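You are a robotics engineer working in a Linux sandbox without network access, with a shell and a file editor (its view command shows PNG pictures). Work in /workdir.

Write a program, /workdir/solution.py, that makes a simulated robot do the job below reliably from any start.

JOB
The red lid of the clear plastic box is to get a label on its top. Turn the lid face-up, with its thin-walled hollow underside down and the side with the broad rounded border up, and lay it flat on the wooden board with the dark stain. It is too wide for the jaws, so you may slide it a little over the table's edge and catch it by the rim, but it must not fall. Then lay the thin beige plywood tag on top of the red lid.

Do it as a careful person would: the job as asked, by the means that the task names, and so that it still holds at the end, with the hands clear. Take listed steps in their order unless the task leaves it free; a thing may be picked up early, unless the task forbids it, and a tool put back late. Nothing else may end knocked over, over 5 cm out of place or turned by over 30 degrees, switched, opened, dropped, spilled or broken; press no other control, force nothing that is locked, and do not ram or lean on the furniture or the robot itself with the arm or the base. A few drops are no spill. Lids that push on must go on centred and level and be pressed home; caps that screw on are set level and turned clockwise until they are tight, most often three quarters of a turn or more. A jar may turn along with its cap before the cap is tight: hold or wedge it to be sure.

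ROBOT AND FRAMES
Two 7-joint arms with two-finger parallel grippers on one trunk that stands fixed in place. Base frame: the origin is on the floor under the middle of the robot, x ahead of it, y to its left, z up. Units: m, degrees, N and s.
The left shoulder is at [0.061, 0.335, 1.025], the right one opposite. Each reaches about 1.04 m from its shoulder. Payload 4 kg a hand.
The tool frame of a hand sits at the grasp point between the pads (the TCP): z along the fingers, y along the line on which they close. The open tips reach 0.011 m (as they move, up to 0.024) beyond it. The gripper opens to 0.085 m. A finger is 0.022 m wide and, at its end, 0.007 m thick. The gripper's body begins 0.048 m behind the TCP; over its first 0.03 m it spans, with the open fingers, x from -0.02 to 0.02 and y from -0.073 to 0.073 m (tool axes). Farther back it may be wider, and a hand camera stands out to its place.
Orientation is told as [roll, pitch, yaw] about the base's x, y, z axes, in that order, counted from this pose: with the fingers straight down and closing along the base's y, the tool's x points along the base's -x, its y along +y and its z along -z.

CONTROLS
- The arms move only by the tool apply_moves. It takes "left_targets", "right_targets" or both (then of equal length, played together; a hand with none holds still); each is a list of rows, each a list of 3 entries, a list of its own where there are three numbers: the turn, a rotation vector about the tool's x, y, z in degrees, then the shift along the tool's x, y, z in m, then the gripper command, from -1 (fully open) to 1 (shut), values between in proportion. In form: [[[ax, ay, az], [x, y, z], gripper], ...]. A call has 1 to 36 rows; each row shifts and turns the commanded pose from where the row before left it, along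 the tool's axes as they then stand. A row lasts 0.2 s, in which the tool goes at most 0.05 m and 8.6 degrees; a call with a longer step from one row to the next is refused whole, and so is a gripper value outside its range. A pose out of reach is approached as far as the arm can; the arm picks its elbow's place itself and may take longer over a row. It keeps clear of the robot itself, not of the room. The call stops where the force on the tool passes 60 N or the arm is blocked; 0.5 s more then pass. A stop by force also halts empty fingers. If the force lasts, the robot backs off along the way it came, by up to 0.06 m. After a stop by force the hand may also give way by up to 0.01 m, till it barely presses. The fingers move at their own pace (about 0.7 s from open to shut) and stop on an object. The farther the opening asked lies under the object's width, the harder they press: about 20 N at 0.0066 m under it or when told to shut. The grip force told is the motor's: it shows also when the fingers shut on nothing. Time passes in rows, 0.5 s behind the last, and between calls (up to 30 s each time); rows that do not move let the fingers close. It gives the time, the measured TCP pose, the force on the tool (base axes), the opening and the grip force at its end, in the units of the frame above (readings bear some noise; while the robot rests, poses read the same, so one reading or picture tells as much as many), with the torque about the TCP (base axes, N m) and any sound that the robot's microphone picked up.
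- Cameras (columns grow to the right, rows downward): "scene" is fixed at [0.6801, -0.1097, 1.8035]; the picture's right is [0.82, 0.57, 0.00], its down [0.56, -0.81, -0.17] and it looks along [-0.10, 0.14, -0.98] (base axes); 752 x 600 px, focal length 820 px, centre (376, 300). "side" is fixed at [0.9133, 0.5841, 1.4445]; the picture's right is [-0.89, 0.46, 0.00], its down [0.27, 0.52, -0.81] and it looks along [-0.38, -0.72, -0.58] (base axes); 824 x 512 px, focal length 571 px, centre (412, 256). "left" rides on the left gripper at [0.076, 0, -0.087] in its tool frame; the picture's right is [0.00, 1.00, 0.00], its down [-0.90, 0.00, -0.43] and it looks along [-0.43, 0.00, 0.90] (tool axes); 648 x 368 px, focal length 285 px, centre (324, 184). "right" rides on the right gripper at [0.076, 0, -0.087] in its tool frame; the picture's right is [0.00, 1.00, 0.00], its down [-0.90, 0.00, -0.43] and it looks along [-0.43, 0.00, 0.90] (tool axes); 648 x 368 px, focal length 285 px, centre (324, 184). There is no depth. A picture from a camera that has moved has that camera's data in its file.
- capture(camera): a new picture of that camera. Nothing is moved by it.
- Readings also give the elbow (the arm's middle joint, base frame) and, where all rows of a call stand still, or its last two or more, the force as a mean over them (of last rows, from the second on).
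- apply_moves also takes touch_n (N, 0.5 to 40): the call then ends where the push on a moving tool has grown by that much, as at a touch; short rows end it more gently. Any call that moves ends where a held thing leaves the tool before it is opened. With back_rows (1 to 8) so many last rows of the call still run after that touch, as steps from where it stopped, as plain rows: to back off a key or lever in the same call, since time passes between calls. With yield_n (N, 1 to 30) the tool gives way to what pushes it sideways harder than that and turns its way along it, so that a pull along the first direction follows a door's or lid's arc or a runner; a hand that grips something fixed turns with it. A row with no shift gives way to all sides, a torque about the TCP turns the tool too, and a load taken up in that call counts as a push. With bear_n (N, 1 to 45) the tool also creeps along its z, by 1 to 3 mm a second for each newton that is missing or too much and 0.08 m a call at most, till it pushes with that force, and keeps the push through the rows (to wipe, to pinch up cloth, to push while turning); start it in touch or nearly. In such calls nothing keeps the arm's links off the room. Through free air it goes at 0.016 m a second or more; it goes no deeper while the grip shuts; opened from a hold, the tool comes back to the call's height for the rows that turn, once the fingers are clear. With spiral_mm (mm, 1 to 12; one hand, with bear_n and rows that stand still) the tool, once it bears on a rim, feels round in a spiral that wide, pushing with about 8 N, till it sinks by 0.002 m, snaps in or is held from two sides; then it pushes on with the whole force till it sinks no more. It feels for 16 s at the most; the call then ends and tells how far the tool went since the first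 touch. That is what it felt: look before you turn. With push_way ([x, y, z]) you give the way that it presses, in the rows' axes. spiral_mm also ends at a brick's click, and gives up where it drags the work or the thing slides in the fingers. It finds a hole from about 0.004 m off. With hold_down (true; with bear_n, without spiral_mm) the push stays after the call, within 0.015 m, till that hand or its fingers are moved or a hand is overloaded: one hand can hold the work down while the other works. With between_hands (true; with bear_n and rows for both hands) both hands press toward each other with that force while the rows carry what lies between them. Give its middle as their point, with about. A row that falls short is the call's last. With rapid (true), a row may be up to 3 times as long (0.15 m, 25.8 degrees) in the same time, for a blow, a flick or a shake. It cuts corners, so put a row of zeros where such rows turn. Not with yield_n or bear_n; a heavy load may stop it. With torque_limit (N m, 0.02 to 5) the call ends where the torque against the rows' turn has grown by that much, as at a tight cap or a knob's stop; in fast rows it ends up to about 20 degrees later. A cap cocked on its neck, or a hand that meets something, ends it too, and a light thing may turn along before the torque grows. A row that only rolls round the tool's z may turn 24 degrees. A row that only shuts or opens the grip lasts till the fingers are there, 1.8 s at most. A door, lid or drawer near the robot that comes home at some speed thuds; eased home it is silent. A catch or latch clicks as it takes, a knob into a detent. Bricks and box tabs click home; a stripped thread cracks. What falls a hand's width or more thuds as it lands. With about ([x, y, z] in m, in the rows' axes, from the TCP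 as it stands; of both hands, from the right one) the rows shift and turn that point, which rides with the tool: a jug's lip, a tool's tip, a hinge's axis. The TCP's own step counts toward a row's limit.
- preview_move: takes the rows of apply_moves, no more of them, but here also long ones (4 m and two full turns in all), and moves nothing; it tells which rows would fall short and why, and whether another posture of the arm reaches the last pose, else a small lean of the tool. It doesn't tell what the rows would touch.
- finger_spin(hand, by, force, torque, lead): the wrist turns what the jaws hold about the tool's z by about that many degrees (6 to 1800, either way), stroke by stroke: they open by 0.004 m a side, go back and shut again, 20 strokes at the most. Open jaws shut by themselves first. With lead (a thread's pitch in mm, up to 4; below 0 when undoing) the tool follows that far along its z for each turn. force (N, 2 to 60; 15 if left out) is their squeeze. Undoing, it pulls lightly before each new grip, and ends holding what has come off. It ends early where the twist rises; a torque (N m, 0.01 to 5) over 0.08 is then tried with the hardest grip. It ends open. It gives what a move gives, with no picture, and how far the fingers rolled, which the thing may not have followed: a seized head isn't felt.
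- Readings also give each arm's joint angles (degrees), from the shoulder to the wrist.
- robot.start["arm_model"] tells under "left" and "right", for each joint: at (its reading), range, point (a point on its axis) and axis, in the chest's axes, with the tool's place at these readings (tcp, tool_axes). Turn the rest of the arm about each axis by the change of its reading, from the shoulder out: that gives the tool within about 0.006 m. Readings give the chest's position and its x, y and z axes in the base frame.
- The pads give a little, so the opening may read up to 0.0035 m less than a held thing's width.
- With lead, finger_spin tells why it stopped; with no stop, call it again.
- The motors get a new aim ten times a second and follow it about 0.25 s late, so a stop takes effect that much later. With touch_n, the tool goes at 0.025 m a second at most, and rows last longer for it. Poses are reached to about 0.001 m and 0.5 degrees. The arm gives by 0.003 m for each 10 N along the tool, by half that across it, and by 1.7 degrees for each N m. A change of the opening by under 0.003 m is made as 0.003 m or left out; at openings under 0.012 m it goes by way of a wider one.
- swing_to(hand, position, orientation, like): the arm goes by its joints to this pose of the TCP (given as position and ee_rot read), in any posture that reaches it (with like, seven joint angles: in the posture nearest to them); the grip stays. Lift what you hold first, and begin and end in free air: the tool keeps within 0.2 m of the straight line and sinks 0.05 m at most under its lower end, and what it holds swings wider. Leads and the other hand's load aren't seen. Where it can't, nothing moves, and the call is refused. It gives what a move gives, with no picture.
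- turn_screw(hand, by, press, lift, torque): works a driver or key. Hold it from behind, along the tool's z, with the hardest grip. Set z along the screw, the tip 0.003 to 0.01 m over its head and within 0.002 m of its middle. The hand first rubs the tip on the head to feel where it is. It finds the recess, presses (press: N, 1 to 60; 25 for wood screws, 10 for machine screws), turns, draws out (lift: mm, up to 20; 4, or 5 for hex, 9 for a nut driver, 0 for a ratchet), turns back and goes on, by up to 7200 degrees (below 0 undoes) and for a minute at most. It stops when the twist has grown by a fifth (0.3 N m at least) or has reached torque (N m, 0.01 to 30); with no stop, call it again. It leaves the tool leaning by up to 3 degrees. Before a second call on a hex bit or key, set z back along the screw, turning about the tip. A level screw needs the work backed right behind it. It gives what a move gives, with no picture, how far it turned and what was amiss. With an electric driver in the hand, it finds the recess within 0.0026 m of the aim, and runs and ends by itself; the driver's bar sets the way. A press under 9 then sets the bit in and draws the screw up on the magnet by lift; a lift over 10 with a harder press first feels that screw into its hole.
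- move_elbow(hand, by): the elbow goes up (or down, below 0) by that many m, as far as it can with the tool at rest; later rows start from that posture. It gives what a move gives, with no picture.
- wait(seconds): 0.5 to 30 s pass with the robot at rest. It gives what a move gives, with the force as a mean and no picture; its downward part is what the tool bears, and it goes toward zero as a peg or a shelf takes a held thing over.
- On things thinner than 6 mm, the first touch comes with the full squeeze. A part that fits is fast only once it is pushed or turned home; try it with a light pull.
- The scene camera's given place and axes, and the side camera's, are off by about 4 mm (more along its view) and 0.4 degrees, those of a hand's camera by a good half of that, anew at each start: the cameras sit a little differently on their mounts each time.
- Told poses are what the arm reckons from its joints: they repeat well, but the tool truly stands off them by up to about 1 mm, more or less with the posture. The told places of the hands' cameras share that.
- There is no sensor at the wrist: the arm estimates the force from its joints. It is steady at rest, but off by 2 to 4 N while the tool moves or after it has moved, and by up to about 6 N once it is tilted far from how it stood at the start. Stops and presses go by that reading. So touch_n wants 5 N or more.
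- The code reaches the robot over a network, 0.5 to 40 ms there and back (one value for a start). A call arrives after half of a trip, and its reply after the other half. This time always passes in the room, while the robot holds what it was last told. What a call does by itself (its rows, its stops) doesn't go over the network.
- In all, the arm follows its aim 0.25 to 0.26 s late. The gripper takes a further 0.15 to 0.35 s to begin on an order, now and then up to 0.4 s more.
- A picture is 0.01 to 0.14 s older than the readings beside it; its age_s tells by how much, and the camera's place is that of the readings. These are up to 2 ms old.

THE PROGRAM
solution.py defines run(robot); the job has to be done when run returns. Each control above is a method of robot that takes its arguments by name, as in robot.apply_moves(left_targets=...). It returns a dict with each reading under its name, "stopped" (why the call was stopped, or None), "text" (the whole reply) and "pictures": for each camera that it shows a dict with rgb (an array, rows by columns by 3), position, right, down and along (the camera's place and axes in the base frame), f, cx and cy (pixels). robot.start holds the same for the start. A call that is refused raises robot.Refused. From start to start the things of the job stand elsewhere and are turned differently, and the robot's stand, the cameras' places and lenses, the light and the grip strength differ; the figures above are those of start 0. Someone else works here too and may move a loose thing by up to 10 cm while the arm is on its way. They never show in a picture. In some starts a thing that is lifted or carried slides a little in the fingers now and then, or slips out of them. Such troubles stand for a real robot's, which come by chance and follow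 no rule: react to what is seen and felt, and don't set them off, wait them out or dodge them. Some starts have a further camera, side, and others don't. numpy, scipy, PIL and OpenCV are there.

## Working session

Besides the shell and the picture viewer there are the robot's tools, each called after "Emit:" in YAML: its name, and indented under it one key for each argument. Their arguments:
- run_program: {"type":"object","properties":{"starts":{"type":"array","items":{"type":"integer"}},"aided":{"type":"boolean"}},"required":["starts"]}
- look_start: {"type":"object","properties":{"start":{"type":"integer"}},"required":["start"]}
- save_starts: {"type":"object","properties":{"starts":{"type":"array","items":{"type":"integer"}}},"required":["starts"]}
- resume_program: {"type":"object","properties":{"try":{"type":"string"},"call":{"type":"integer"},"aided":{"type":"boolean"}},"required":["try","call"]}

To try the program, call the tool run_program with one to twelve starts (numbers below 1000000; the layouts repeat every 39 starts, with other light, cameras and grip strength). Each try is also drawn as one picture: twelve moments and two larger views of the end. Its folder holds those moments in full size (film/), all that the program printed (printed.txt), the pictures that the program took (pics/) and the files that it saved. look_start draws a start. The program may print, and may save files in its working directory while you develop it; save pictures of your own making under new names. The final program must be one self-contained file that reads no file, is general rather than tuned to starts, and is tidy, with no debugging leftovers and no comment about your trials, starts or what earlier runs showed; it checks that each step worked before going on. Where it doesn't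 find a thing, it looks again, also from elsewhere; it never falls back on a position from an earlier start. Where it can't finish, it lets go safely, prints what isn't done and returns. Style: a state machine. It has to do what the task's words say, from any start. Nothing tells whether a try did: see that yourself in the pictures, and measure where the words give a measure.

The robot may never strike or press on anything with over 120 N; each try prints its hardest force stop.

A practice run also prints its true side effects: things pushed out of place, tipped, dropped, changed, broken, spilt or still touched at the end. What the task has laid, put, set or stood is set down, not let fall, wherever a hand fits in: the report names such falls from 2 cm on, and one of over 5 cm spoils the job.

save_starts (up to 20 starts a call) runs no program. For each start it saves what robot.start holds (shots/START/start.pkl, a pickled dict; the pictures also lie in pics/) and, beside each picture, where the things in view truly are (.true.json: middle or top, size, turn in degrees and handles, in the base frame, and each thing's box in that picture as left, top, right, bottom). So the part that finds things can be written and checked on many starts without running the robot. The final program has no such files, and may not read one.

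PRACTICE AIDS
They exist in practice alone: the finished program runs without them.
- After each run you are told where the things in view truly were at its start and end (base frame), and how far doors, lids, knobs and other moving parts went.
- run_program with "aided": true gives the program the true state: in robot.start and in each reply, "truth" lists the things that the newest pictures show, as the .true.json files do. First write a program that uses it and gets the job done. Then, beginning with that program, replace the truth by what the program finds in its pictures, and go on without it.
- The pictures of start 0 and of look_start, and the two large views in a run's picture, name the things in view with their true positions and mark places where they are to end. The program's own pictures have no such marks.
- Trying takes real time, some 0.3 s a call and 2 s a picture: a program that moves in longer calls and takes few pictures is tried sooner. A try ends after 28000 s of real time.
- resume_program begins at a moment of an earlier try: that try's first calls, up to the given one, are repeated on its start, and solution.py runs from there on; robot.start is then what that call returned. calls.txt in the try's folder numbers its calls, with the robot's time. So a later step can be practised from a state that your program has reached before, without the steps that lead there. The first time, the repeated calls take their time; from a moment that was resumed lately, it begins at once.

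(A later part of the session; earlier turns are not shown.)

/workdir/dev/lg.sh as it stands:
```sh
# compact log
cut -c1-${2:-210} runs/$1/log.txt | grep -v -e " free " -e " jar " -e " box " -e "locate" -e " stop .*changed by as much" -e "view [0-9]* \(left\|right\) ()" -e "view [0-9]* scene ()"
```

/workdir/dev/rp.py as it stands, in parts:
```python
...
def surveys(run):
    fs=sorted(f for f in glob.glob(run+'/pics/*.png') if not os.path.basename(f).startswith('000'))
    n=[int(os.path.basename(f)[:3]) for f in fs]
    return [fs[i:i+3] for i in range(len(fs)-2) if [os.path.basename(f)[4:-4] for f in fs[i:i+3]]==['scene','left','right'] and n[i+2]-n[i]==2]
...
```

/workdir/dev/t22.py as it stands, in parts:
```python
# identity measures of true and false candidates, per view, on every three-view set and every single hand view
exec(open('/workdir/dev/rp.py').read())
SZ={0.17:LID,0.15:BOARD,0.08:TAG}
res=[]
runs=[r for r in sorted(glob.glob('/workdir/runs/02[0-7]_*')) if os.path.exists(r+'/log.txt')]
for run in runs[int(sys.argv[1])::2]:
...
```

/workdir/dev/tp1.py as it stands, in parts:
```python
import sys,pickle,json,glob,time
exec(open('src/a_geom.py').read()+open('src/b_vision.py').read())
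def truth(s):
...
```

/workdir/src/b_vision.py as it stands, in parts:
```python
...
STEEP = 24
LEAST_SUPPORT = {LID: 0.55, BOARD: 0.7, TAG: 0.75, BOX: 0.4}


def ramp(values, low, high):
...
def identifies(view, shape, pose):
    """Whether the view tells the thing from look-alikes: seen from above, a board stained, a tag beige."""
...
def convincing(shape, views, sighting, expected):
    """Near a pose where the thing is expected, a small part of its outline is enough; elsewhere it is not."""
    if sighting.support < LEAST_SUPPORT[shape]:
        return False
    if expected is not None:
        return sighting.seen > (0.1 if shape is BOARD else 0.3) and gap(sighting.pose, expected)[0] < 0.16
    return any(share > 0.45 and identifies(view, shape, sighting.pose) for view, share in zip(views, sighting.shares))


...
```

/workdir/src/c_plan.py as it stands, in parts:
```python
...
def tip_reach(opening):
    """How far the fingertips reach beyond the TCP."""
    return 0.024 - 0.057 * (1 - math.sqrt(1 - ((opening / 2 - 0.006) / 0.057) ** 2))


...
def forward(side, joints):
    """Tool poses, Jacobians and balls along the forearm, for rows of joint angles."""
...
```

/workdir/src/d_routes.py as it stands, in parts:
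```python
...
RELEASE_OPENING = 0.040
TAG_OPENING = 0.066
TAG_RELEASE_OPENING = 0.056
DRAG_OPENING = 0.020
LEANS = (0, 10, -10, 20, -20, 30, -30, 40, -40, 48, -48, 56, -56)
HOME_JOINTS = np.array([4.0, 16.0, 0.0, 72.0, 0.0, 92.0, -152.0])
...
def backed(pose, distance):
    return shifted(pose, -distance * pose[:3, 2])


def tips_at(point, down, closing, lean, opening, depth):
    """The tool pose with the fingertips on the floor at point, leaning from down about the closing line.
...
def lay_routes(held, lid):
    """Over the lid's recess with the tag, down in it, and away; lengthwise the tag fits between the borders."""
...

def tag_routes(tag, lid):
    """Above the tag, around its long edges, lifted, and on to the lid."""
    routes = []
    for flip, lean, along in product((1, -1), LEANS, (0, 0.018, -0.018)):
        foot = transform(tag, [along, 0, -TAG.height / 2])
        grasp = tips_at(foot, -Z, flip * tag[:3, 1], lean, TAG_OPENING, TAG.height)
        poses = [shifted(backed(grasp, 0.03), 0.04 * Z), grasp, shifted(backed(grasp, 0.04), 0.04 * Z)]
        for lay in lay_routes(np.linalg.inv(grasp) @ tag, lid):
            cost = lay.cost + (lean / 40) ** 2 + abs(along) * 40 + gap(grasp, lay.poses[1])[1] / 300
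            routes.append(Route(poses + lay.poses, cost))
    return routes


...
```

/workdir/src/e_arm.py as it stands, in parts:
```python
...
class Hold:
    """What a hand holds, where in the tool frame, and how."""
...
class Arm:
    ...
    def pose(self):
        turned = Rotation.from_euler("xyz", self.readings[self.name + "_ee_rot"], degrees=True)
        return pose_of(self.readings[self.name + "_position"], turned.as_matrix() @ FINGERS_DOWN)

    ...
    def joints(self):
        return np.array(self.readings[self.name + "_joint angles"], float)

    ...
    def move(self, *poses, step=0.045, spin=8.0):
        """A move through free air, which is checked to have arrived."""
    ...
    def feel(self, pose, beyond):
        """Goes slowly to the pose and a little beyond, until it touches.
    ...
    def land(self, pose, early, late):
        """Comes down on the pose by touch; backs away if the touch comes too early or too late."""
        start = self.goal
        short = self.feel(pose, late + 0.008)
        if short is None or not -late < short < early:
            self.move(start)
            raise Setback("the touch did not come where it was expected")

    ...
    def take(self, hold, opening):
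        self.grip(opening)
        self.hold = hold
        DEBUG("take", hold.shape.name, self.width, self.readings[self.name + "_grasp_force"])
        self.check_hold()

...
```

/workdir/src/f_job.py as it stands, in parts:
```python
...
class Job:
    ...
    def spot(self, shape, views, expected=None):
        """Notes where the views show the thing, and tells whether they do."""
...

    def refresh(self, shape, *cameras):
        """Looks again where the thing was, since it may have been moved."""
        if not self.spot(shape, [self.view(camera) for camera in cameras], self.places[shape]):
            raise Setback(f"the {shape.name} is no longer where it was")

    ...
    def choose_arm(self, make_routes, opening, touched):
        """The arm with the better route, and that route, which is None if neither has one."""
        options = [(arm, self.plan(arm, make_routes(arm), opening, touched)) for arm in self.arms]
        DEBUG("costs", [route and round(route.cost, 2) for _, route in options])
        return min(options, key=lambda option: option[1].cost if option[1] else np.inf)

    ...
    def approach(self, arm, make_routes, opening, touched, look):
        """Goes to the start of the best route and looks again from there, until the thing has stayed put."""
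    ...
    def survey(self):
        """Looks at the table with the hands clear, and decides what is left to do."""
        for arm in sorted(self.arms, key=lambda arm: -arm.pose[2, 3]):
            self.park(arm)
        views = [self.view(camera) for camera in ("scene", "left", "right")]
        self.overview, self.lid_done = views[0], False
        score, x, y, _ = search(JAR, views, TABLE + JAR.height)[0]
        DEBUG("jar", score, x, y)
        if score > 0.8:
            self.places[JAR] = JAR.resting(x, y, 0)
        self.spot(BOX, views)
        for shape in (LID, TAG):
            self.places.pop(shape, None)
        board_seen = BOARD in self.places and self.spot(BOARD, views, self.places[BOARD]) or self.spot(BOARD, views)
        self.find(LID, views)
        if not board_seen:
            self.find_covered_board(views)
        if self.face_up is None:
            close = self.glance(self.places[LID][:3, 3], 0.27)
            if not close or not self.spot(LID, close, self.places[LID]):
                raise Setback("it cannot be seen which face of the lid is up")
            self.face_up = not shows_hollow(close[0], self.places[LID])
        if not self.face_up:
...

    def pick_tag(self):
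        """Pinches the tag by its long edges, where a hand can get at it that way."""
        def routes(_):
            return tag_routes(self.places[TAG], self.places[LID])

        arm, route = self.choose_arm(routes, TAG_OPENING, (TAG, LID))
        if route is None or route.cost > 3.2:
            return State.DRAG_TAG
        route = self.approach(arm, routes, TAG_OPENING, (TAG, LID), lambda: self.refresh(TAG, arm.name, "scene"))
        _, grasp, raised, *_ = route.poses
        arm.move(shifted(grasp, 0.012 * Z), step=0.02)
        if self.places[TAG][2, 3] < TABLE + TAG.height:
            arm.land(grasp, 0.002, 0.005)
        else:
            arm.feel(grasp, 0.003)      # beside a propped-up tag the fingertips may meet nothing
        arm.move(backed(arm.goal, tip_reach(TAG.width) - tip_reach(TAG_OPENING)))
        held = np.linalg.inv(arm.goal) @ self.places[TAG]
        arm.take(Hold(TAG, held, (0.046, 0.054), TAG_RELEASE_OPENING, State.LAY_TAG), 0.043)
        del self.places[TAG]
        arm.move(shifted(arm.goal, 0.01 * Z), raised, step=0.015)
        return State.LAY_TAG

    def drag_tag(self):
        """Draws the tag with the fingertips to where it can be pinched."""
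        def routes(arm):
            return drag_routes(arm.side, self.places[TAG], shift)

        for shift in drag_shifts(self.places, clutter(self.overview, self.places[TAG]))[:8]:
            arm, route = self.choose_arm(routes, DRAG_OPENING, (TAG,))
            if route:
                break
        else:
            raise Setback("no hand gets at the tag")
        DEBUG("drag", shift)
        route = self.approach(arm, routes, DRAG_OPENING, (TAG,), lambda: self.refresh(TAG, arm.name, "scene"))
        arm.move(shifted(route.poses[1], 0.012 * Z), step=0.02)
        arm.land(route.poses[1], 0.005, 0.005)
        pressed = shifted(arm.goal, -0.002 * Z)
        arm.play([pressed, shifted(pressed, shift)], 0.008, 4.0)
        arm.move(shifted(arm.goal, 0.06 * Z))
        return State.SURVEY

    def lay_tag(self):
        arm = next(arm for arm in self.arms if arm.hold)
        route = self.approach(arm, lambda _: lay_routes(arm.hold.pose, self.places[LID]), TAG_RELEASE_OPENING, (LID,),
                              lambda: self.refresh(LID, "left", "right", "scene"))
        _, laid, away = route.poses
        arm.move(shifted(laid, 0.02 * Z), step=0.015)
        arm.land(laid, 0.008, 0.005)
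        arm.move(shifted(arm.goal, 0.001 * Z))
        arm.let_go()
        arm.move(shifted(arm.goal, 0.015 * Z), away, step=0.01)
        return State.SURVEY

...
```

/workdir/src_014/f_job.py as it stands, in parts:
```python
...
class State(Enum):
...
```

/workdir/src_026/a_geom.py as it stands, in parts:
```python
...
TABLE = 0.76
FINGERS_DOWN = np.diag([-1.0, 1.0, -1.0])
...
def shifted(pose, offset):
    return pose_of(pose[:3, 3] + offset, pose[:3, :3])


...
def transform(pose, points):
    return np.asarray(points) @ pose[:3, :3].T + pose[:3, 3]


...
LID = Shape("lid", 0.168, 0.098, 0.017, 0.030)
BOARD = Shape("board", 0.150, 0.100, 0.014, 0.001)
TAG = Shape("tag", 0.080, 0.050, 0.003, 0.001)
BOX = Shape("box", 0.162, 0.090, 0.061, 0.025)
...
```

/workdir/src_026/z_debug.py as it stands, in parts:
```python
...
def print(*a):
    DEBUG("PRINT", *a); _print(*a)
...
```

```bash
cd /workdir; python - <<'EOF'
def sub(f,a,b):
    s=open(f).read(); assert s.count(a)==1,(f,a,s.count(a)); open(f,'w').write(s.replace(a,b))
f='src/b_vision.py'
sub(f,'''LEAST_SUPPORT = {LID: 0.55, BOARD: 0.7, TAG: 0.75, BOX: 0.4}
''','''LEAST_SUPPORT = {LID: 0.55, BOARD: 0.7, TAG: 0.75, BOX: 0.4}
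LEAST_SHARE = {LID: 0.45, BOARD: 0.55, TAG: 0.55, BOX: 0.45}
''')
sub(f,'''    return any(share > 0.45 and identifies(view, shape, sighting.pose) for view, share in zip(views, sighting.shares))
''','''    return any(share > LEAST_SHARE[shape] and identifies(view, shape, sighting.pose)
               for view, share in zip(views, sighting.shares))
''')
f='src/f_job.py'
sub(f,'''    def refresh(self, shape, *cameras):
''','''    def spot_again(self, shape, views):
        """Looks for the thing where it last was, and then anywhere."""
        return (shape in self.places and self.spot(shape, views, self.places[shape])) or self.spot(shape, views)

    def refresh(self, shape, *cameras):
''')
sub(f,'''        self.spot(BOX, views)
''','''        self.spot_again(BOX, views)
''')
sub(f,'''        board_seen = BOARD in self.places and self.spot(BOARD, views, self.places[BOARD]) or self.spot(BOARD, views)
''','''        board_seen = self.spot_again(BOARD, views)
''')
EOF
cat > dev/t23.py <<'EOF'
# replays the surveys of finished runs through the real survey()
exec(open('/workdir/dev/rp.py').read())
class R:
    def __init__(s):
        s.start={}
        for n,side in(('left',1),('right',-1)):
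            j=HOME_JOINTS.copy(); p=forward(side,j[None])[0][0]
            s.start[n+'_position']=p[:3,3]; s.start[n+'_ee_rot']=Rotation.from_matrix(p[:3,:3]@FINGERS_DOWN).as_euler('xyz',degrees=True)
            s.start[n+'_joint angles']=j; s.start[n+'_width']=0.085
def replay(run):
    job=Job(R()); job.park=lambda arm:None; out=[]
    def glance(*a): out.append('LOOKOUT'); return []
    job.glance=glance
    for k,fs in enumerate(surveys(run)):
        it=iter(fs); job.view=lambda cam:view(next(it))
        job.face_up=int(os.path.basename(fs[0])[:3])>40
        try: st=job.survey().name
        except Setback as e: st=str(e)
        p=lambda s:'%s %.3f %.3f'%(s.name[:3],*job.places[s][:2,3]) if s in job.places else '-'
        out.append('%s (%s)'%(st,', '.join(p(s) for s in ((BOARD,LID,BOX) if k==0 else (LID,TAG))) + (' off %.0f'%(1000*np.linalg.norm(job.places[LID][:2,3]-job.places[BOARD][:2,3])) if k and LID in job.places else '')))
    print(os.path.basename(run),' | '.join(out),flush=True)
runs=sorted(glob.glob('/workdir/runs/'+sys.argv[1]))
for run in runs[int(sys.argv[2])::2]: replay(run)
EOF
(python dev/t23.py '028_*' 0 > /tmp/a.txt & python dev/t23.py '028_*' 1 > /tmp/b.txt; wait); cat /tmp/a.txt /tmp/b.txt | cut -c1-600
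```

```text
028_start1001 PINCH_LID (boa 0.618 0.093, lid 0.750 -0.099, box 0.508 -0.185) | PICK_TAG (lid 0.617 0.094, tag 0.934 0.014 off 3) | PICK_TAG (lid 0.617 0.094, tag 0.906 0.023 off 3) | PICK_TAG (lid 0.617 0.094, tag 0.875 0.040 off 3) | PICK_TAG (lid 0.617 0.094, tag 0.821 0.071 off 3) | DONE (lid 0.617 0.094, tag 0.615 0.097 off 3)
028_start11011 PINCH_LID (boa 0.514 0.246, lid 0.756 -0.100, box 0.480 -0.515) | PICK_TAG (lid 0.508 0.248, tag 0.816 0.071 off 2) | PICK_TAG (lid 0.508 0.248, tag 0.735 0.033 off 2) | DONE (lid 0.508 0.249, tag 0.509 0.248 off 1)
028_start2002 PINCH_LID (boa 0.512 0.246, lid 0.755 -0.100, -) | PICK_TAG (lid 0.509 0.246, tag 0.817 0.068 off 1) | DONE (lid 0.510 0.246, tag 0.512 0.244 off 1)
028_start4004 PINCH_LID (boa 0.621 0.096, lid 0.757 -0.096, box 0.514 -0.186) | SHIFT_LID (lid 0.601 0.076, - off 23) | PICK_TAG (lid 0.612 0.095, tag 0.935 0.010 off 3) | PICK_TAG (lid 0.613 0.098, tag 0.830 0.046 off 3) | DONE (lid 0.612 0.096, tag 0.614 0.096 off 3)
028_start6006 PINCH_LID (boa 0.632 -0.048, lid 0.751 -0.071, box 0.616 -0.337) | PICK_TAG (lid 0.637 -0.041, tag 0.770 0.103 off 7) | DONE (lid 0.637 -0.041, tag 0.639 -0.039 off 7)
028_start8008 PINCH_LID (boa 0.514 0.250, lid 0.755 -0.097, box 0.480 -0.504) | PICK_TAG (lid 0.510 0.244, tag 0.817 0.065 off 1) | DONE (lid 0.510 0.244, tag 0.510 0.243 off 2)
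028_start10010 PINCH_LID (boa 0.619 0.091, lid 0.752 -0.101, box 0.510 -0.188) | PICK_TAG (lid 0.614 0.090, tag 0.933 0.008 off 4) | PICK_TAG (lid 0.614 0.089, tag 0.834 0.036 off 4) | PICK_TAG (lid 0.614 0.089, tag 0.795 0.058 off 3) | DONE (lid 0.614 0.089, tag 0.617 0.087 off 4) | DONE (lid 0.614 0.089, tag 0.618 0.087 off 3) | DONE (lid 0.612 0.092, tag 0.615 0.089 off 3)
028_start12345 PINCH_LID (boa 0.619 0.197, lid 0.804 -0.098, box 0.667 -0.534) | PICK_TAG (lid 0.616 0.193, tag 0.774 0.096 off 3) | PICK_TAG (lid 0.616 0.188, tag 0.682 0.046 off 6) | PICK_TAG (lid 0.616 0.186, tag 0.682 0.046 off 8) | PICK_TAG (lid 0.616 0.185, tag 0.682 0.046 off 9) | PICK_TAG (lid 0.616 0.186, tag 0.682 0.046 off 9) | PICK_TAG (lid 0.616 0.186, tag 0.682 0.046 off 8) | PICK_TAG (lid 0.615 0.186, tag 0.682 0.045 off 8) | PICK_TAG (lid 0.616 0.184, tag 0.682 0.046 off 10) | PICK_TAG (lid 0.616 0.184, tag 0.681 0.045 off 9) | PICK_TAG (lid 0.617 0.183, tag 0.682 0.046 off 11)
028_start3003 PINCH_LID (boa 0.636 -0.048, lid 0.753 -0.072, box 0.616 -0.345) | PICK_TAG (lid 0.633 -0.047, tag 0.766 0.103 off 4) | PICK_TAG (lid 0.632 -0.047, tag 0.832 0.132 off 5) | PICK_TAG (lid 0.633 -0.047, tag 0.732 0.133 off 5) | DONE (lid 0.633 -0.047, tag 0.635 -0.051 off 4)
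028_start5005 PINCH_LID (boa 0.511 0.246, lid 0.755 -0.102, box 0.480 -0.512) | PICK_TAG (lid 0.512 0.250, tag 0.820 0.070 off 3) | DONE (lid 0.512 0.250, tag 0.513 0.249 off 3)
028_start7007 PINCH_LID (boa 0.617 0.095, lid 0.752 -0.096, box 0.510 -0.187) | PICK_TAG (lid 0.614 0.095, tag 0.932 0.014 off 2) | PICK_TAG (lid 0.614 0.095, tag 0.910 0.021 off 3) | PICK_TAG (lid 0.613 0.095, tag 0.845 0.058 off 3) | PICK_TAG (lid 0.613 0.095, tag 0.812 0.067 off 3) | DONE (lid 0.613 0.095, tag 0.612 0.099 off 3)
028_start9009 PINCH_LID (boa 0.634 -0.047, lid 0.755 -0.069, box 0.612 -0.344) | PICK_TAG (lid 0.631 -0.044, tag 0.765 0.102 off 2) | DONE (lid 0.631 -0.041, tag 0.631 -0.042 off 2)
```

```bash
cd /workdir; python - <<'EOF'
def sub(f,a,b):
    s=open(f).read(); assert s.count(a)==1,(f,a,s.count(a)); open(f,'w').write(s.replace(a,b))
f='src/d_routes.py'
sub(f,'''TAG_OPENING = 0.066
TAG_RELEASE_OPENING = 0.056
''','''TAG_OPENINGS = {TAG.width: (0.066, 0.056), TAG.length: (0.085, 0.085)}     # to take it and to let it go
''')
sub(f,'''def tag_routes(tag, lid):
    """Above the tag, around its long edges, lifted, and on to the lid."""
    routes = []
    for flip, lean, along in product((1, -1), LEANS, (0, 0.018, -0.018)):
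        foot = transform(tag, [along, 0, -TAG.height / 2])
        grasp = tips_at(foot, -Z, flip * tag[:3, 1], lean, TAG_OPENING, TAG.height)
''','''def tag_routes(tag, lid, span):
    """Above the tag, around the two edges that lie span apart, lifted, and on to the lid."""
    routes = []
    closing, edge = (tag[:3, 1], X) if span == TAG.width else (tag[:3, 0], Y)
    for flip, lean, along in product((1, -1), LEANS, (0, 0.018, -0.018)):
        foot = transform(tag, along * edge - Z * TAG.height / 2)
        grasp = tips_at(foot, -Z, flip * closing, lean, TAG_OPENINGS[span][0], TAG.height)
''')
f='src/f_job.py'
s=open(f).read()
a=s.index('    def pick_tag'); b=s.index('    def drag_tag')
s=s[:a]+'''    def pick_tag(self):
        """Pinches the tag by its long edges; one that is propped up may be taken by its ends instead."""
        def routes(_):
            return tag_routes(self.places[TAG], self.places[LID], span)

        def propped():
            return self.places[TAG][2, 3] > TABLE + TAG.height

        for span in (TAG.width, TAG.length) if propped() else (TAG.width,):
            opening, release = TAG_OPENINGS[span]
            arm, route = self.choose_arm(routes, opening, (TAG, LID))
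            if route and route.cost < 3.2:
                break
        else:
            return State.DRAG_TAG
        route = self.approach(arm, routes, opening, (TAG, LID), lambda: self.refresh(TAG, arm.name, "scene"))
        _, grasp, raised, *_ = route.poses
        arm.move(shifted(grasp, 0.012 * Z), step=0.02)
        if propped():
            arm.feel(grasp, 0.003)
        else:
            arm.land(grasp, 0.002, 0.005)
        arm.move(backed(arm.goal, tip_reach(span) - tip_reach(opening)))
        held = np.linalg.inv(arm.goal) @ self.places[TAG]
        arm.take(Hold(TAG, held, (span - 0.004, span + 0.004), release, State.LAY_TAG), span - 0.007)
        del self.places[TAG]
        arm.move(shifted(arm.goal, 0.01 * Z), raised, step=0.015)
        return State.LAY_TAG

'''+s[b:]
open(f,'w').write(s)
sub(f,'''lay_routes(arm.hold.pose, self.places[LID]), TAG_RELEASE_OPENING, (LID,),''','''lay_routes(arm.hold.pose, self.places[LID]), arm.hold.release, (LID,),''')
EOF
grep -n "TAG_OPENING\b\|TAG_RELEASE" src/*.py; cat dev/x_tag.py; awk '$2>88 && $2<99' runs/027_start99/calls.txt; python final.py; sh build.sh dev/x_tag.py
```

```text
_init = Job.__init__
def _i(self, robot):
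    _init(self, robot); self.face_up = True
Job.__init__ = _i
50 89.4 s apply_moves
51 90.6 s apply_moves
52 91.9 s apply_moves
53 93.0 s apply_moves
54 94.3 s apply_moves
55 97.5 s apply_moves
56 97.5 s capture
57 97.5 s capture
58 97.6 s capture
1480 lines
```

Emit:
resume_program:
  try: "027_start99"
  call: 55
  aided: true

```text
start 99: the program ran to its end; ended at 129 s after 26 calls; force stops 0; side effects: none; picture: runs/029_start99/film.png
truly, at the start (base frame, m): lid middle [0.803, -0.1, 0.768], turned -92.0 degrees; brown wooden board middle [0.615, 0.195, 0.767], turned -60.0 degrees; plywood tag middle [0.771, 0.096, 0.761], turned -92.0 degrees
truly, at the end (base frame, m): lid middle [0.616, 0.193, 0.782], turned -84.0 degrees; brown wooden board middle [0.615, 0.195, 0.767], turned -60.0 degrees; plywood tag middle [0.616, 0.192, 0.788], turned -84.0 degrees
truly, parts that move: block pair turns from 0 (shut) to 16 (open) degrees: 0 at the start, 0 to 0 on the way, 0 at the end; block pair turns from 0 (shut) to 16 (open) degrees: 0 at the start, 0 to 0 on the way, 0 at the end; left table drawer slides from 0 (shut) to 300 (open) mm: 0 at the start, 0 to 0 on the way, 0 at the end; block pair turns from 0 (shut) to 16 (open) degrees: 0 at the start, 0 to 0 on the way, 0 at the end; block pair turns from 0 (shut) to 16 (open) degrees: -0 at the start, -0 to -0 on the way, -0 at the end; block pair turns from 0 (shut) to 16 (open) degrees: -0 at the start, -0 to -0 on the way, -0 at the end; block pair turns from 0 (shut) to 16 (open) degrees: 0 at the start, 0 to 0 on the way, 0 at the end; block pair turns from 0 (shut) to 16 (open) degrees: -0 at the start, -0 to -0 on the way, -0 at the end
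Done: the lid lies face-up on the board and the tag lies on the lid.
```

```bash
cd /workdir; sh dev/lg.sh 029_start99 200 | sed 's/(lid,.*(plywo/(plywo/'
```

```text
 97.5 STATE SURVEY
 97.5   view 0 scene ((plywo,(0.706,0.163,0.771),-93,23))
 97.5   view 1 left ((plywo,(0.706,0.163,0.771),-93,23))
 97.5   view 2 right ((plywo,(0.706,0.163,0.771),-93,23))
 97.5 spot lid [0.6165 0.1931 0.7685 yaw 95.9 tilt 0.0]
 97.5 spot board [0.6167 0.1932 0.7670 yaw 120.3 tilt 0.0]
 97.5 spot lid [0.6139 0.1920 0.7825 yaw 96.0 tilt 0.0]
 97.5 lid offset [-0.0027, -0.0012]
 97.5 spot tag [0.7057 0.1623 0.7685 yaw 87.0 tilt 18.4]
 97.5 spot tag [0.7059 0.1621 0.7685 yaw 87.0 tilt 18.4]
 97.5 STATE PICK_TAG
 97.5 costs (None,None)
 97.5 costs (0.94,0.9)
 97.5 route right 0.9  [0.7079 0.1620 0.7819 yaw -3.0 tilt 150.0]
106.6   view 3 right ((plywo,(0.706,0.163,0.771),-93,23))
106.6   view 4 scene ((plywo,(0.706,0.163,0.771),-93,23))
106.6 spot tag [0.7034 0.1636 0.7685 yaw 87.7 tilt 18.4]
112.9 take tag 0.0802 29.6
114.9 STATE LAY_TAG
114.9 route right 0.43 direct [0.6110 0.1917 0.8006 yaw 6.0 tilt 131.6]
116.4   view 5 left ((plywo,(0.616,0.191,0.852),-84,4))
116.4   view 6 right ((plywo,(0.616,0.191,0.852),-84,4))
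116.4   view 7 scene ((plywo,(0.616,0.191,0.852),-84,4))
116.4 spot lid [0.6146 0.1928 0.7825 yaw 96.4 tilt 0.0]
121.1 touch short 0.0037
125.7 STATE SURVEY
129.3   view 8 scene ((plywo,(0.616,0.192,0.788),-84,0))
129.3   view 9 left ((plywo,(0.616,0.192,0.788),-84,0))
129.3   view 10 right ((plywo,(0.616,0.192,0.788),-84,0))
129.3 spot board [0.6135 0.1955 0.7670 yaw 119.7 tilt 0.0]
129.3 spot lid [0.6123 0.1939 0.7825 yaw 96.0 tilt 0.0]
129.3 lid offset [-0.0012, -0.0016]
129.3 spot tag [0.6127 0.1921 0.7888 yaw 96.3 tilt 0.0]
129.3 PRINT Done: the lid lies face-up on the board and the tag lies on the lid.
```

```bash
cd /workdir; python final.py; python -c "import solution"; cp solution.py final_030.py; md5sum solution.py
```

```text
1480 lines
4d570ad0a62145638d9b1c206c3d730b  solution.py
```

Emit:
run_program:
  starts: [200,201,202,203,204,205,206,207,208,209,210,211]

```text
start 200: the program ran to its end; ended at 117 s after 65 calls; force stops 0; side effects: none; picture: runs/030_start200/film.png
truly, at the start (base frame, m): lid middle [0.803, -0.099, 0.768], turned -92.0 degrees; brown wooden board middle [0.647, -0.081, 0.767], turned -139.0 degrees; plywood tag middle [0.846, 0.068, 0.761], turned 62.0 degrees
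truly, at the end (base frame, m): lid middle [0.646, -0.081, 0.782], turned -105.0 degrees; brown wooden board middle [0.647, -0.081, 0.767], turned -139.0 degrees; plywood tag middle [0.647, -0.08, 0.788], turned 75.0 degrees; lidded box middle [0.65, -0.586, 0.79], turned 141.0 degrees
truly, parts that move: left table drawer slides from 0 (shut) to 300 (open) mm: 0 at the start, 0 to 0 on the way, 0 at the end; block pair turns from 0 (shut) to 16 (open) degrees: 0 at the start, 0 to 0 on the way, 0 at the end; block pair turns from 0 (shut) to 16 (open) degrees: 0 at the start, 0 to 0 on the way, 0 at the end; block pair turns from 0 (shut) to 16 (open) degrees: -0 at the start, -0 to -0 on the way, -0 at the end; block pair turns from 0 (shut) to 16 (open) degrees: 0 at the start, 0 to 0 on the way, 0 at the end; block pair turns from 0 (shut) to 16 (open) degrees: -0 at the start, -0 to -0 on the way, -0 at the end; block pair turns from 0 (shut) to 16 (open) degrees: 0 at the start, 0 to 0 on the way, 0 at the end; block pair turns from 0 (shut) to 16 (open) degrees: 0.1 at the start, 0.1 to 0.1 on the way, 0.1 at the end
Done: the lid lies face-up on the board and the tag lies on the lid.

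start 201: the program ran to its end; ended at 166 s after 96 calls; force stops 0; side effects: none; picture: runs/030_start201/film.png
truly, at the start (base frame, m): lid middle [0.803, -0.1, 0.768], turned -92.0 degrees; brown wooden board middle [0.64, -0.114, 0.767], turned -25.0 degrees; plywood tag middle [0.938, 0.019, 0.761], turned 67.0 degrees
truly, at the end (base frame, m): lid middle [0.643, -0.115, 0.782], turned -49.0 degrees; brown wooden board middle [0.64, -0.114, 0.767], turned -25.0 degrees; plywood tag middle [0.643, -0.115, 0.788], turned 131.0 degrees; lidded box middle [0.663, -0.48, 0.79], turned 108.0 degrees
truly, parts that move: left table drawer slides from 0 (shut) to 300 (open) mm: 0 at the start, 0 to 0 on the way, 0 at the end; block pair turns from 0 (shut) to 16 (open) degrees: 0 at the start, 0 to 0 on the way, 0 at the end; block pair turns from 0 (shut) to 16 (open) degrees: 0 at the start, 0 to 0 on the way, 0 at the end; block pair turns from 0 (shut) to 16 (open) degrees: -0 at the start, -0 to -0 on the way, -0 at the end; block pair turns from 0 (shut) to 16 (open) degrees: 0 at the start, 0 to 0 on the way, 0 at the end; block pair turns from 0 (shut) to 16 (open) degrees: 0.1 at the start, 0.1 to 0.1 on the way, 0.1 at the end; block pair turns from 0 (shut) to 16 (open) degrees: 0.1 at the start, 0.1 to 0.1 on the way, 0.1 at the end; block pair turns from 0 (shut) to 16 (open) degrees: 0.1 at the start, 0.1 to 0.1 on the way, 0.1 at the end
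Done: the lid lies face-up on the board and the tag lies on the lid.

start 202: the program ran to its end; ended at 131 s after 79 calls; force stops 0; side effects: none; picture: runs/030_start202/film.png
truly, at the start (base frame, m): lid middle [0.803, -0.1, 0.768], turned -92.0 degrees; brown wooden board middle [0.54, 0.065, 0.767], turned 159.0 degrees; plywood tag middle [0.85, 0.074, 0.761], turned -49.0 degrees
truly, at the end (base frame, m): lid middle [0.531, 0.056, 0.782], turned -73.0 degrees; brown wooden board middle [0.54, 0.065, 0.767], turned 159.0 degrees; plywood tag middle [0.534, 0.052, 0.788], turned -74.0 degrees; lidded box middle [0.66, -0.56, 0.79], turned -125.0 degrees
truly, parts that move: left table drawer slides from 0 (shut) to 300 (open) mm: 0 at the start, 0 to 0 on the way, 0 at the end; block pair turns from 0 (shut) to 16 (open) degrees: 0 at the start, 0 to 0 on the way, 0 at the end; block pair turns from 0 (shut) to 16 (open) degrees: 0 at the start, 0 to 0 on the way, 0 at the end; block pair turns from 0 (shut) to 16 (open) degrees: 0.1 at the start, 0.1 to 0.1 on the way, 0.1 at the end; block pair turns from 0 (shut) to 16 (open) degrees: 0.1 at the start, 0.1 to 0.1 on the way, 0.1 at the end; block pair turns from 0 (shut) to 16 (open) degrees: 0.1 at the start, 0.1 to 0.1 on the way, 0.1 at the end; block pair turns from 0 (shut) to 16 (open) degrees: 0.1 at the start, 0.1 to 0.1 on the way, 0.1 at the end; block pair turns from 0 (shut) to 16 (open) degrees: 0.1 at the start, 0.1 to 0.1 on the way, 0.1 at the end
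PICK_TAG: the tag is not in the left hand
Done: the lid lies face-up on the board and the tag lies on the lid.

start 203: the program ran to its end; ended at 108 s after 63 calls; force stops 0; side effects: none; picture: runs/030_start203/film.png
truly, at the start (base frame, m): lid middle [0.784, -0.099, 0.77], turned -78.0 degrees; brown wooden board middle [0.552, 0.082, 0.767], turned 172.0 degrees; plywood tag middle [0.755, -0.01, 0.761], turned -131.0 degrees; lidded box middle [0.619, -0.268, 0.79], turned 127.0 degrees
truly, at the end (base frame, m): lid middle [0.551, 0.077, 0.782], turned -71.0 degrees; brown wooden board middle [0.552, 0.082, 0.767], turned 172.0 degrees; plywood tag middle [0.551, 0.075, 0.788], turned 109.0 degrees; lidded box middle [0.619, -0.268, 0.79], turned 127.0 degrees
truly, parts that move: block pair turns from 0 (shut) to 16 (open) degrees: 0 at the start, 0 to 0 on the way, 0 at the end; block pair turns from 0 (shut) to 16 (open) degrees: 0 at the start, 0 to 0 on the way, 0 at the end; left table drawer slides from 0 (shut) to 300 (open) mm: 0 at the start, 0 to 0 on the way, 0 at the end; block pair turns from 0 (shut) to 16 (open) degrees: 0 at the start, 0 to 0 on the way, 0 at the end; block pair turns from 0 (shut) to 16 (open) degrees: -0 at the start, -0 to -0 on the way, -0 at the end; block pair turns from 0 (shut) to 16 (open) degrees: -0 at the start, -0 to -0 on the way, -0 at the end; block pair turns from 0 (shut) to 16 (open) degrees: 0 at the start, 0 to 0 on the way, 0 at the end; block pair turns from 0 (shut) to 16 (open) degrees: -0 at the start, -0 to -0 on the way, -0 at the end
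Done: the lid lies face-up on the board and the tag lies on the lid.

start 204: the program ran to its end; ended at 104 s after 63 calls; force stops 0; side effects: none; picture: runs/030_start204/film.png
truly, at the start (base frame, m): lid middle [0.803, -0.1, 0.768], turned -92.0 degrees; brown wooden board middle [0.633, 0.154, 0.767], turned -162.0 degrees; plywood tag middle [0.824, 0.059, 0.761], turned 142.0 degrees; lidded box middle [0.604, -0.261, 0.79], turned -29.0 degrees
truly, at the end (base frame, m): lid middle [0.646, 0.158, 0.782], turned -139.0 degrees; brown wooden board middle [0.633, 0.154, 0.767], turned -162.0 degrees; plywood tag middle [0.646, 0.158, 0.788], turned -137.0 degrees; lidded box middle [0.604, -0.261, 0.79], turned -29.0 degrees
truly, parts that move: right table drawer slides from 0 (shut) to 300 (open) mm: 0 at the start, 0 to 0 on the way, 0 at the end; block pair turns from 0 (shut) to 16 (open) degrees: 0.1 at the start, 0.1 to 0.1 on the way, 0.1 at the end; block pair turns from 0 (shut) to 16 (open) degrees: 0.1 at the start, 0.1 to 0.1 on the way, 0.1 at the end; block pair turns from 0 (shut) to 16 (open) degrees: 0 at the start, 0 to 0 on the way, 0 at the end; block pair turns from 0 (shut) to 16 (open) degrees: 0.1 at the start, 0.1 to 0.1 on the way, 0.1 at the end; block pair turns from 0 (shut) to 16 (open) degrees: 0 at the start, 0 to 0 on the way, 0 at the end; block pair turns from 0 (shut) to 16 (open) degrees: 0.1 at the start, 0.1 to 0.1 on the way, 0.1 at the end; block pair turns from 0 (shut) to 16 (open) degrees: 0 at the start, 0 to 0 on the way, 0 at the end
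Done: the lid lies face-up on the board and the tag lies on the lid.

start 205: the program ran to its end; ended at 106 s after 63 calls; force stops 0; side effects: none; picture: runs/030_start205/film.png
truly, at the start (base frame, m): lid middle [0.754, -0.109, 0.77], turned -102.0 degrees; brown wooden board middle [0.603, 0.143, 0.767], turned -63.0 degrees; plywood tag middle [0.688, -0.168, 0.761], turned 10.0 degrees; lidded box middle [0.572, -0.295, 0.79], turned 94.0 degrees
truly, at the end (base frame, m): lid middle [0.602, 0.14, 0.782], turned -91.0 degrees; brown wooden board middle [0.603, 0.143, 0.767], turned -63.0 degrees; plywood tag middle [0.601, 0.142, 0.788], turned 89.0 degrees; lidded box middle [0.572, -0.295, 0.79], turned 94.0 degrees
truly, parts that move: block pair turns from 0 (shut) to 16 (open) degrees: 0 at the start, 0 to 0 on the way, 0 at the end; block pair turns from 0 (shut) to 16 (open) degrees: 0 at the start, 0 to 0 on the way, 0 at the end; block pair turns from 0 (shut) to 16 (open) degrees: -0 at the start, -0 to -0 on the way, -0 at the end; block pair turns from 0 (shut) to 16 (open) degrees: 0 at the start, 0 to 0 on the way, 0 at the end; left table drawer slides from 0 (shut) to 300 (open) mm: 0 at the start, 0 to 0 on the way, 0 at the end; block pair turns from 0 (shut) to 16 (open) degrees: -0 at the start, -0 to -0 on the way, -0 at the end; block pair turns from 0 (shut) to 16 (open) degrees: 0 at the start, 0 to 0 on the way, 0 at the end; block pair turns from 0 (shut) to 16 (open) degrees: -0 at the start, -0 to -0 on the way, -0 at the end
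Done: the lid lies face-up on the board and the tag lies on the lid.

start 206: the program ran to its end; ended at 164 s after 91 calls; force stops 0; side effects: none; picture: runs/030_start206/film.png
truly, at the start (base frame, m): lid middle [0.753, -0.1, 0.768], turned -92.0 degrees; brown wooden board middle [0.608, 0.136, 0.767], turned 116.0 degrees; plywood tag middle [0.914, 0.03, 0.761], turned -97.0 degrees
truly, at the end (base frame, m): lid middle [0.608, 0.135, 0.782], turned -91.0 degrees; brown wooden board middle [0.608, 0.136, 0.767], turned 116.0 degrees; plywood tag middle [0.609, 0.135, 0.788], turned -91.0 degrees; lidded box middle [0.6, -0.396, 0.79], turned -122.0 degrees; lid middle [0.86, -0.1, 0.927], turned -90.0 degrees
truly, parts that move: block pair turns from 0 (shut) to 16 (open) degrees: 0 at the start, 0 to 0 on the way, 0 at the end; block pair turns from 0 (shut) to 16 (open) degrees: 0 at the start, 0 to 0 on the way, 0 at the end; block pair turns from 0 (shut) to 16 (open) degrees: 0 at the start, 0 to 0 on the way, 0 at the end; block pair turns from 0 (shut) to 16 (open) degrees: -0 at the start, -0 to -0 on the way, -0 at the end; block pair turns from 0 (shut) to 16 (open) degrees: 0 at the start, 0 to 0 on the way, 0 at the end; block pair turns from 0 (shut) to 16 (open) degrees: -0 at the start, -0 to -0 on the way, -0 at the end; block pair turns from 0 (shut) to 16 (open) degrees: -0 at the start, -0 to -0 on the way, -0 at the end; left table drawer slides from 0 (shut) to 300 (open) mm: 0 at the start, 0 to 0 on the way, 0 at the end
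Done: the lid lies face-up on the board and the tag lies on the lid.

start 207: the program ran to its end; ended at 113 s after 66 calls; force stops 0; side effects: none; picture: runs/030_start207/film.png
truly, at the start (base frame, m): lid middle [0.803, -0.15, 0.77], turned -92.0 degrees; brown wooden board middle [0.632, -0.042, 0.767], turned 26.0 degrees; plywood tag middle [0.856, -0.051, 0.761], turned 5.0 degrees; lidded box middle [0.546, -0.393, 0.79], turned -91.0 degrees
truly, at the end (base frame, m): lid middle [0.635, -0.057, 0.782], turned -97.0 degrees; brown wooden board middle [0.632, -0.042, 0.767], turned 26.0 degrees; plywood tag middle [0.637, -0.058, 0.788], turned 84.0 degrees; lidded box middle [0.546, -0.393, 0.79], turned -91.0 degrees
truly, parts that move: left table drawer slides from 0 (shut) to 300 (open) mm: 0 at the start, 0 to 0 on the way, 0 at the end; block pair turns from 0 (shut) to 16 (open) degrees: 0 at the start, 0 to 0 on the way, 0 at the end; block pair turns from 0 (shut) to 16 (open) degrees: 0 at the start, 0 to 0 on the way, 0 at the end; block pair turns from 0 (shut) to 16 (open) degrees: -0 at the start, -0 to -0 on the way, -0 at the end; block pair turns from 0 (shut) to 16 (open) degrees: 0 at the start, 0 to 0 on the way, 0 at the end; block pair turns from 0 (shut) to 16 (open) degrees: -0 at the start, -0 to -0 on the way, -0 at the end; block pair turns from 0 (shut) to 16 (open) degrees: 0 at the start, 0 to 0 on the way, 0 at the end; block pair turns from 0 (shut) to 16 (open) degrees: -0 at the start, -0 to -0 on the way, -0 at the end
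Done: the lid lies face-up on the board and the tag lies on the lid.

start 208: the program ran to its end; ended at 116 s after 69 calls; force stops 0; side effects: none; picture: runs/030_start208/film.png
truly, at the start (base frame, m): lid middle [0.753, -0.1, 0.768], turned -92.0 degrees; brown wooden board middle [0.509, 0.247, 0.767], turned 34.0 degrees; plywood tag middle [0.817, 0.068, 0.761], turned -67.0 degrees
truly, at the end (base frame, m): lid middle [0.507, 0.245, 0.782], turned -105.0 degrees; brown wooden board middle [0.509, 0.247, 0.767], turned 34.0 degrees; plywood tag middle [0.506, 0.245, 0.788], turned -105.0 degrees; lid middle [0.86, -0.1, 0.927], turned -90.0 degrees
truly, parts that move: block pair turns from 0 (shut) to 16 (open) degrees: 0 at the start, 0 to 0 on the way, 0 at the end; block pair turns from 0 (shut) to 16 (open) degrees: 0 at the start, 0 to 0 on the way, 0 at the end; block pair turns from 0 (shut) to 16 (open) degrees: 0 at the start, 0 to 0 on the way, 0 at the end; block pair turns from 0 (shut) to 16 (open) degrees: -0 at the start, -0 to -0 on the way, -0 at the end; block pair turns from 0 (shut) to 16 (open) degrees: 0 at the start, 0 to 0 on the way, 0 at the end; block pair turns from 0 (shut) to 16 (open) degrees: -0 at the start, -0 to -0 on the way, -0 at the end; block pair turns from 0 (shut) to 16 (open) degrees: -0 at the start, -0 to -0 on the way, -0 at the end; left table drawer slides from 0 (shut) to 300 (open) mm: 0 at the start, 0 to 0 on the way, 0 at the end
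Done: the lid lies face-up on the board and the tag lies on the lid.

start 209: the program ran to its end; ended at 138 s after 77 calls; force stops 0; side effects: none; picture: runs/030_start209/film.png
truly, at the start (base frame, m): lid middle [0.812, -0.152, 0.8], turned -91.0 degrees; brown wooden board middle [0.571, 0.022, 0.767], turned 70.0 degrees; plywood tag middle [0.808, 0.047, 0.761], turned -62.0 degrees
truly, at the end (base frame, m): lid middle [0.567, 0.02, 0.782], turned -84.0 degrees; brown wooden board middle [0.571, 0.022, 0.767], turned 70.0 degrees; plywood tag middle [0.567, 0.019, 0.788], turned -84.0 degrees; lidded box middle [0.703, -0.165, 0.79], turned 25.0 degrees
truly, parts that move: left table drawer slides from 0 (shut) to 300 (open) mm: 0 at the start, 0 to 0 on the way, 0 at the end; block pair turns from 0 (shut) to 16 (open) degrees: 0 at the start, 0 to 0 on the way, 0 at the end; block pair turns from 0 (shut) to 16 (open) degrees: 0 at the start, 0 to 0 on the way, 0 at the end; block pair turns from 0 (shut) to 16 (open) degrees: -0 at the start, -0 to -0 on the way, -0 at the end; block pair turns from 0 (shut) to 16 (open) degrees: 0.1 at the start, 0.1 to 0.1 on the way, 0.1 at the end; block pair turns from 0 (shut) to 16 (open) degrees: 0.1 at the start, 0.1 to 0.1 on the way, 0.1 at the end; block pair turns from 0 (shut) to 16 (open) degrees: 0.1 at the start, 0.1 to 0.1 on the way, 0.1 at the end; block pair turns from 0 (shut) to 16 (open) degrees: 0.1 at the start, 0.1 to 0.1 on the way, 0.1 at the end
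PINCH_LID: the right arm finds no free way
Done: the lid lies face-up on the board and the tag lies on the lid.

start 210: the program ran to its end; ended at 107 s after 65 calls; force stops 0; side effects: none; picture: runs/030_start210/film.png
truly, at the start (base frame, m): lid middle [0.805, -0.051, 0.77], turned -97.0 degrees; brown wooden board middle [0.623, 0.069, 0.767], turned 42.0 degrees; plywood tag middle [0.761, -0.112, 0.761], turned -102.0 degrees
truly, at the end (base frame, m): lid middle [0.623, 0.067, 0.782], turned -105.0 degrees; brown wooden board middle [0.623, 0.069, 0.767], turned 42.0 degrees; plywood tag middle [0.625, 0.066, 0.788], turned -104.0 degrees; lidded box middle [0.717, -0.418, 0.79], turned 90.0 degrees
truly, parts that move: block pair turns from 0 (shut) to 16 (open) degrees: 0 at the start, 0 to 0 on the way, 0 at the end; block pair turns from 0 (shut) to 16 (open) degrees: -0 at the start, -0 to -0 on the way, -0 at the end; left table drawer slides from 0 (shut) to 300 (open) mm: 0 at the start, 0 to 0 on the way, 0 at the end; block pair turns from 0 (shut) to 16 (open) degrees: 0 at the start, 0 to 0 on the way, 0 at the end; block pair turns from 0 (shut) to 16 (open) degrees: 0 at the start, 0 to 0 on the way, 0 at the end; block pair turns from 0 (shut) to 16 (open) degrees: 0 at the start, 0 to 0 on the way, 0 at the end; block pair turns from 0 (shut) to 16 (open) degrees: 0 at the start, 0 to 0 on the way, 0 at the end; block pair turns from 0 (shut) to 16 (open) degrees: 0.1 at the start, 0.1 to 0.1 on the way, 0.1 at the end
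Done: the lid lies face-up on the board and the tag lies on the lid.

start 211: the program ran to its end; ended at 142 s after 81 calls; force stops 0; side effects: none; picture: runs/030_start211/film.png
truly, at the start (base frame, m): lid middle [0.703, -0.15, 0.768], turned -92.0 degrees; brown wooden board middle [0.515, 0.305, 0.767], turned -104.0 degrees; plywood tag middle [0.786, -0.002, 0.761], turned -30.0 degrees
truly, at the end (base frame, m): lid middle [0.516, 0.3, 0.782], turned -77.0 degrees; brown wooden board middle [0.515, 0.305, 0.767], turned -104.0 degrees; plywood tag middle [0.516, 0.298, 0.788], turned -77.0 degrees; lid middle [0.81, -0.15, 0.927], turned -90.0 degrees
truly, parts that move: block pair turns from 0 (shut) to 16 (open) degrees: 0 at the start, 0 to 0 on the way, 0 at the end; block pair turns from 0 (shut) to 16 (open) degrees: 0 at the start, 0 to 0 on the way, 0 at the end; block pair turns from 0 (shut) to 16 (open) degrees: -0 at the start, -0 to -0 on the way, -0 at the end; block pair turns from 0 (shut) to 16 (open) degrees: 0 at the start, 0 to 0 on the way, 0 at the end; block pair turns from 0 (shut) to 16 (open) degrees: -0 at the start, -0 to -0 on the way, -0 at the end; block pair turns from 0 (shut) to 16 (open) degrees: 0 at the start, 0 to 0 on the way, 0 at the end; block pair turns from 0 (shut) to 16 (open) degrees: -0 at the start, -0 to -0 on the way, -0 at the end; block pair turns from 0 (shut) to 16 (open) degrees: -0 at the start, -0 to -0 on the way, -0 at the end
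PICK_TAG: the tag is not in the left hand
Done: the lid lies face-up on the board and the tag lies on the lid.
```

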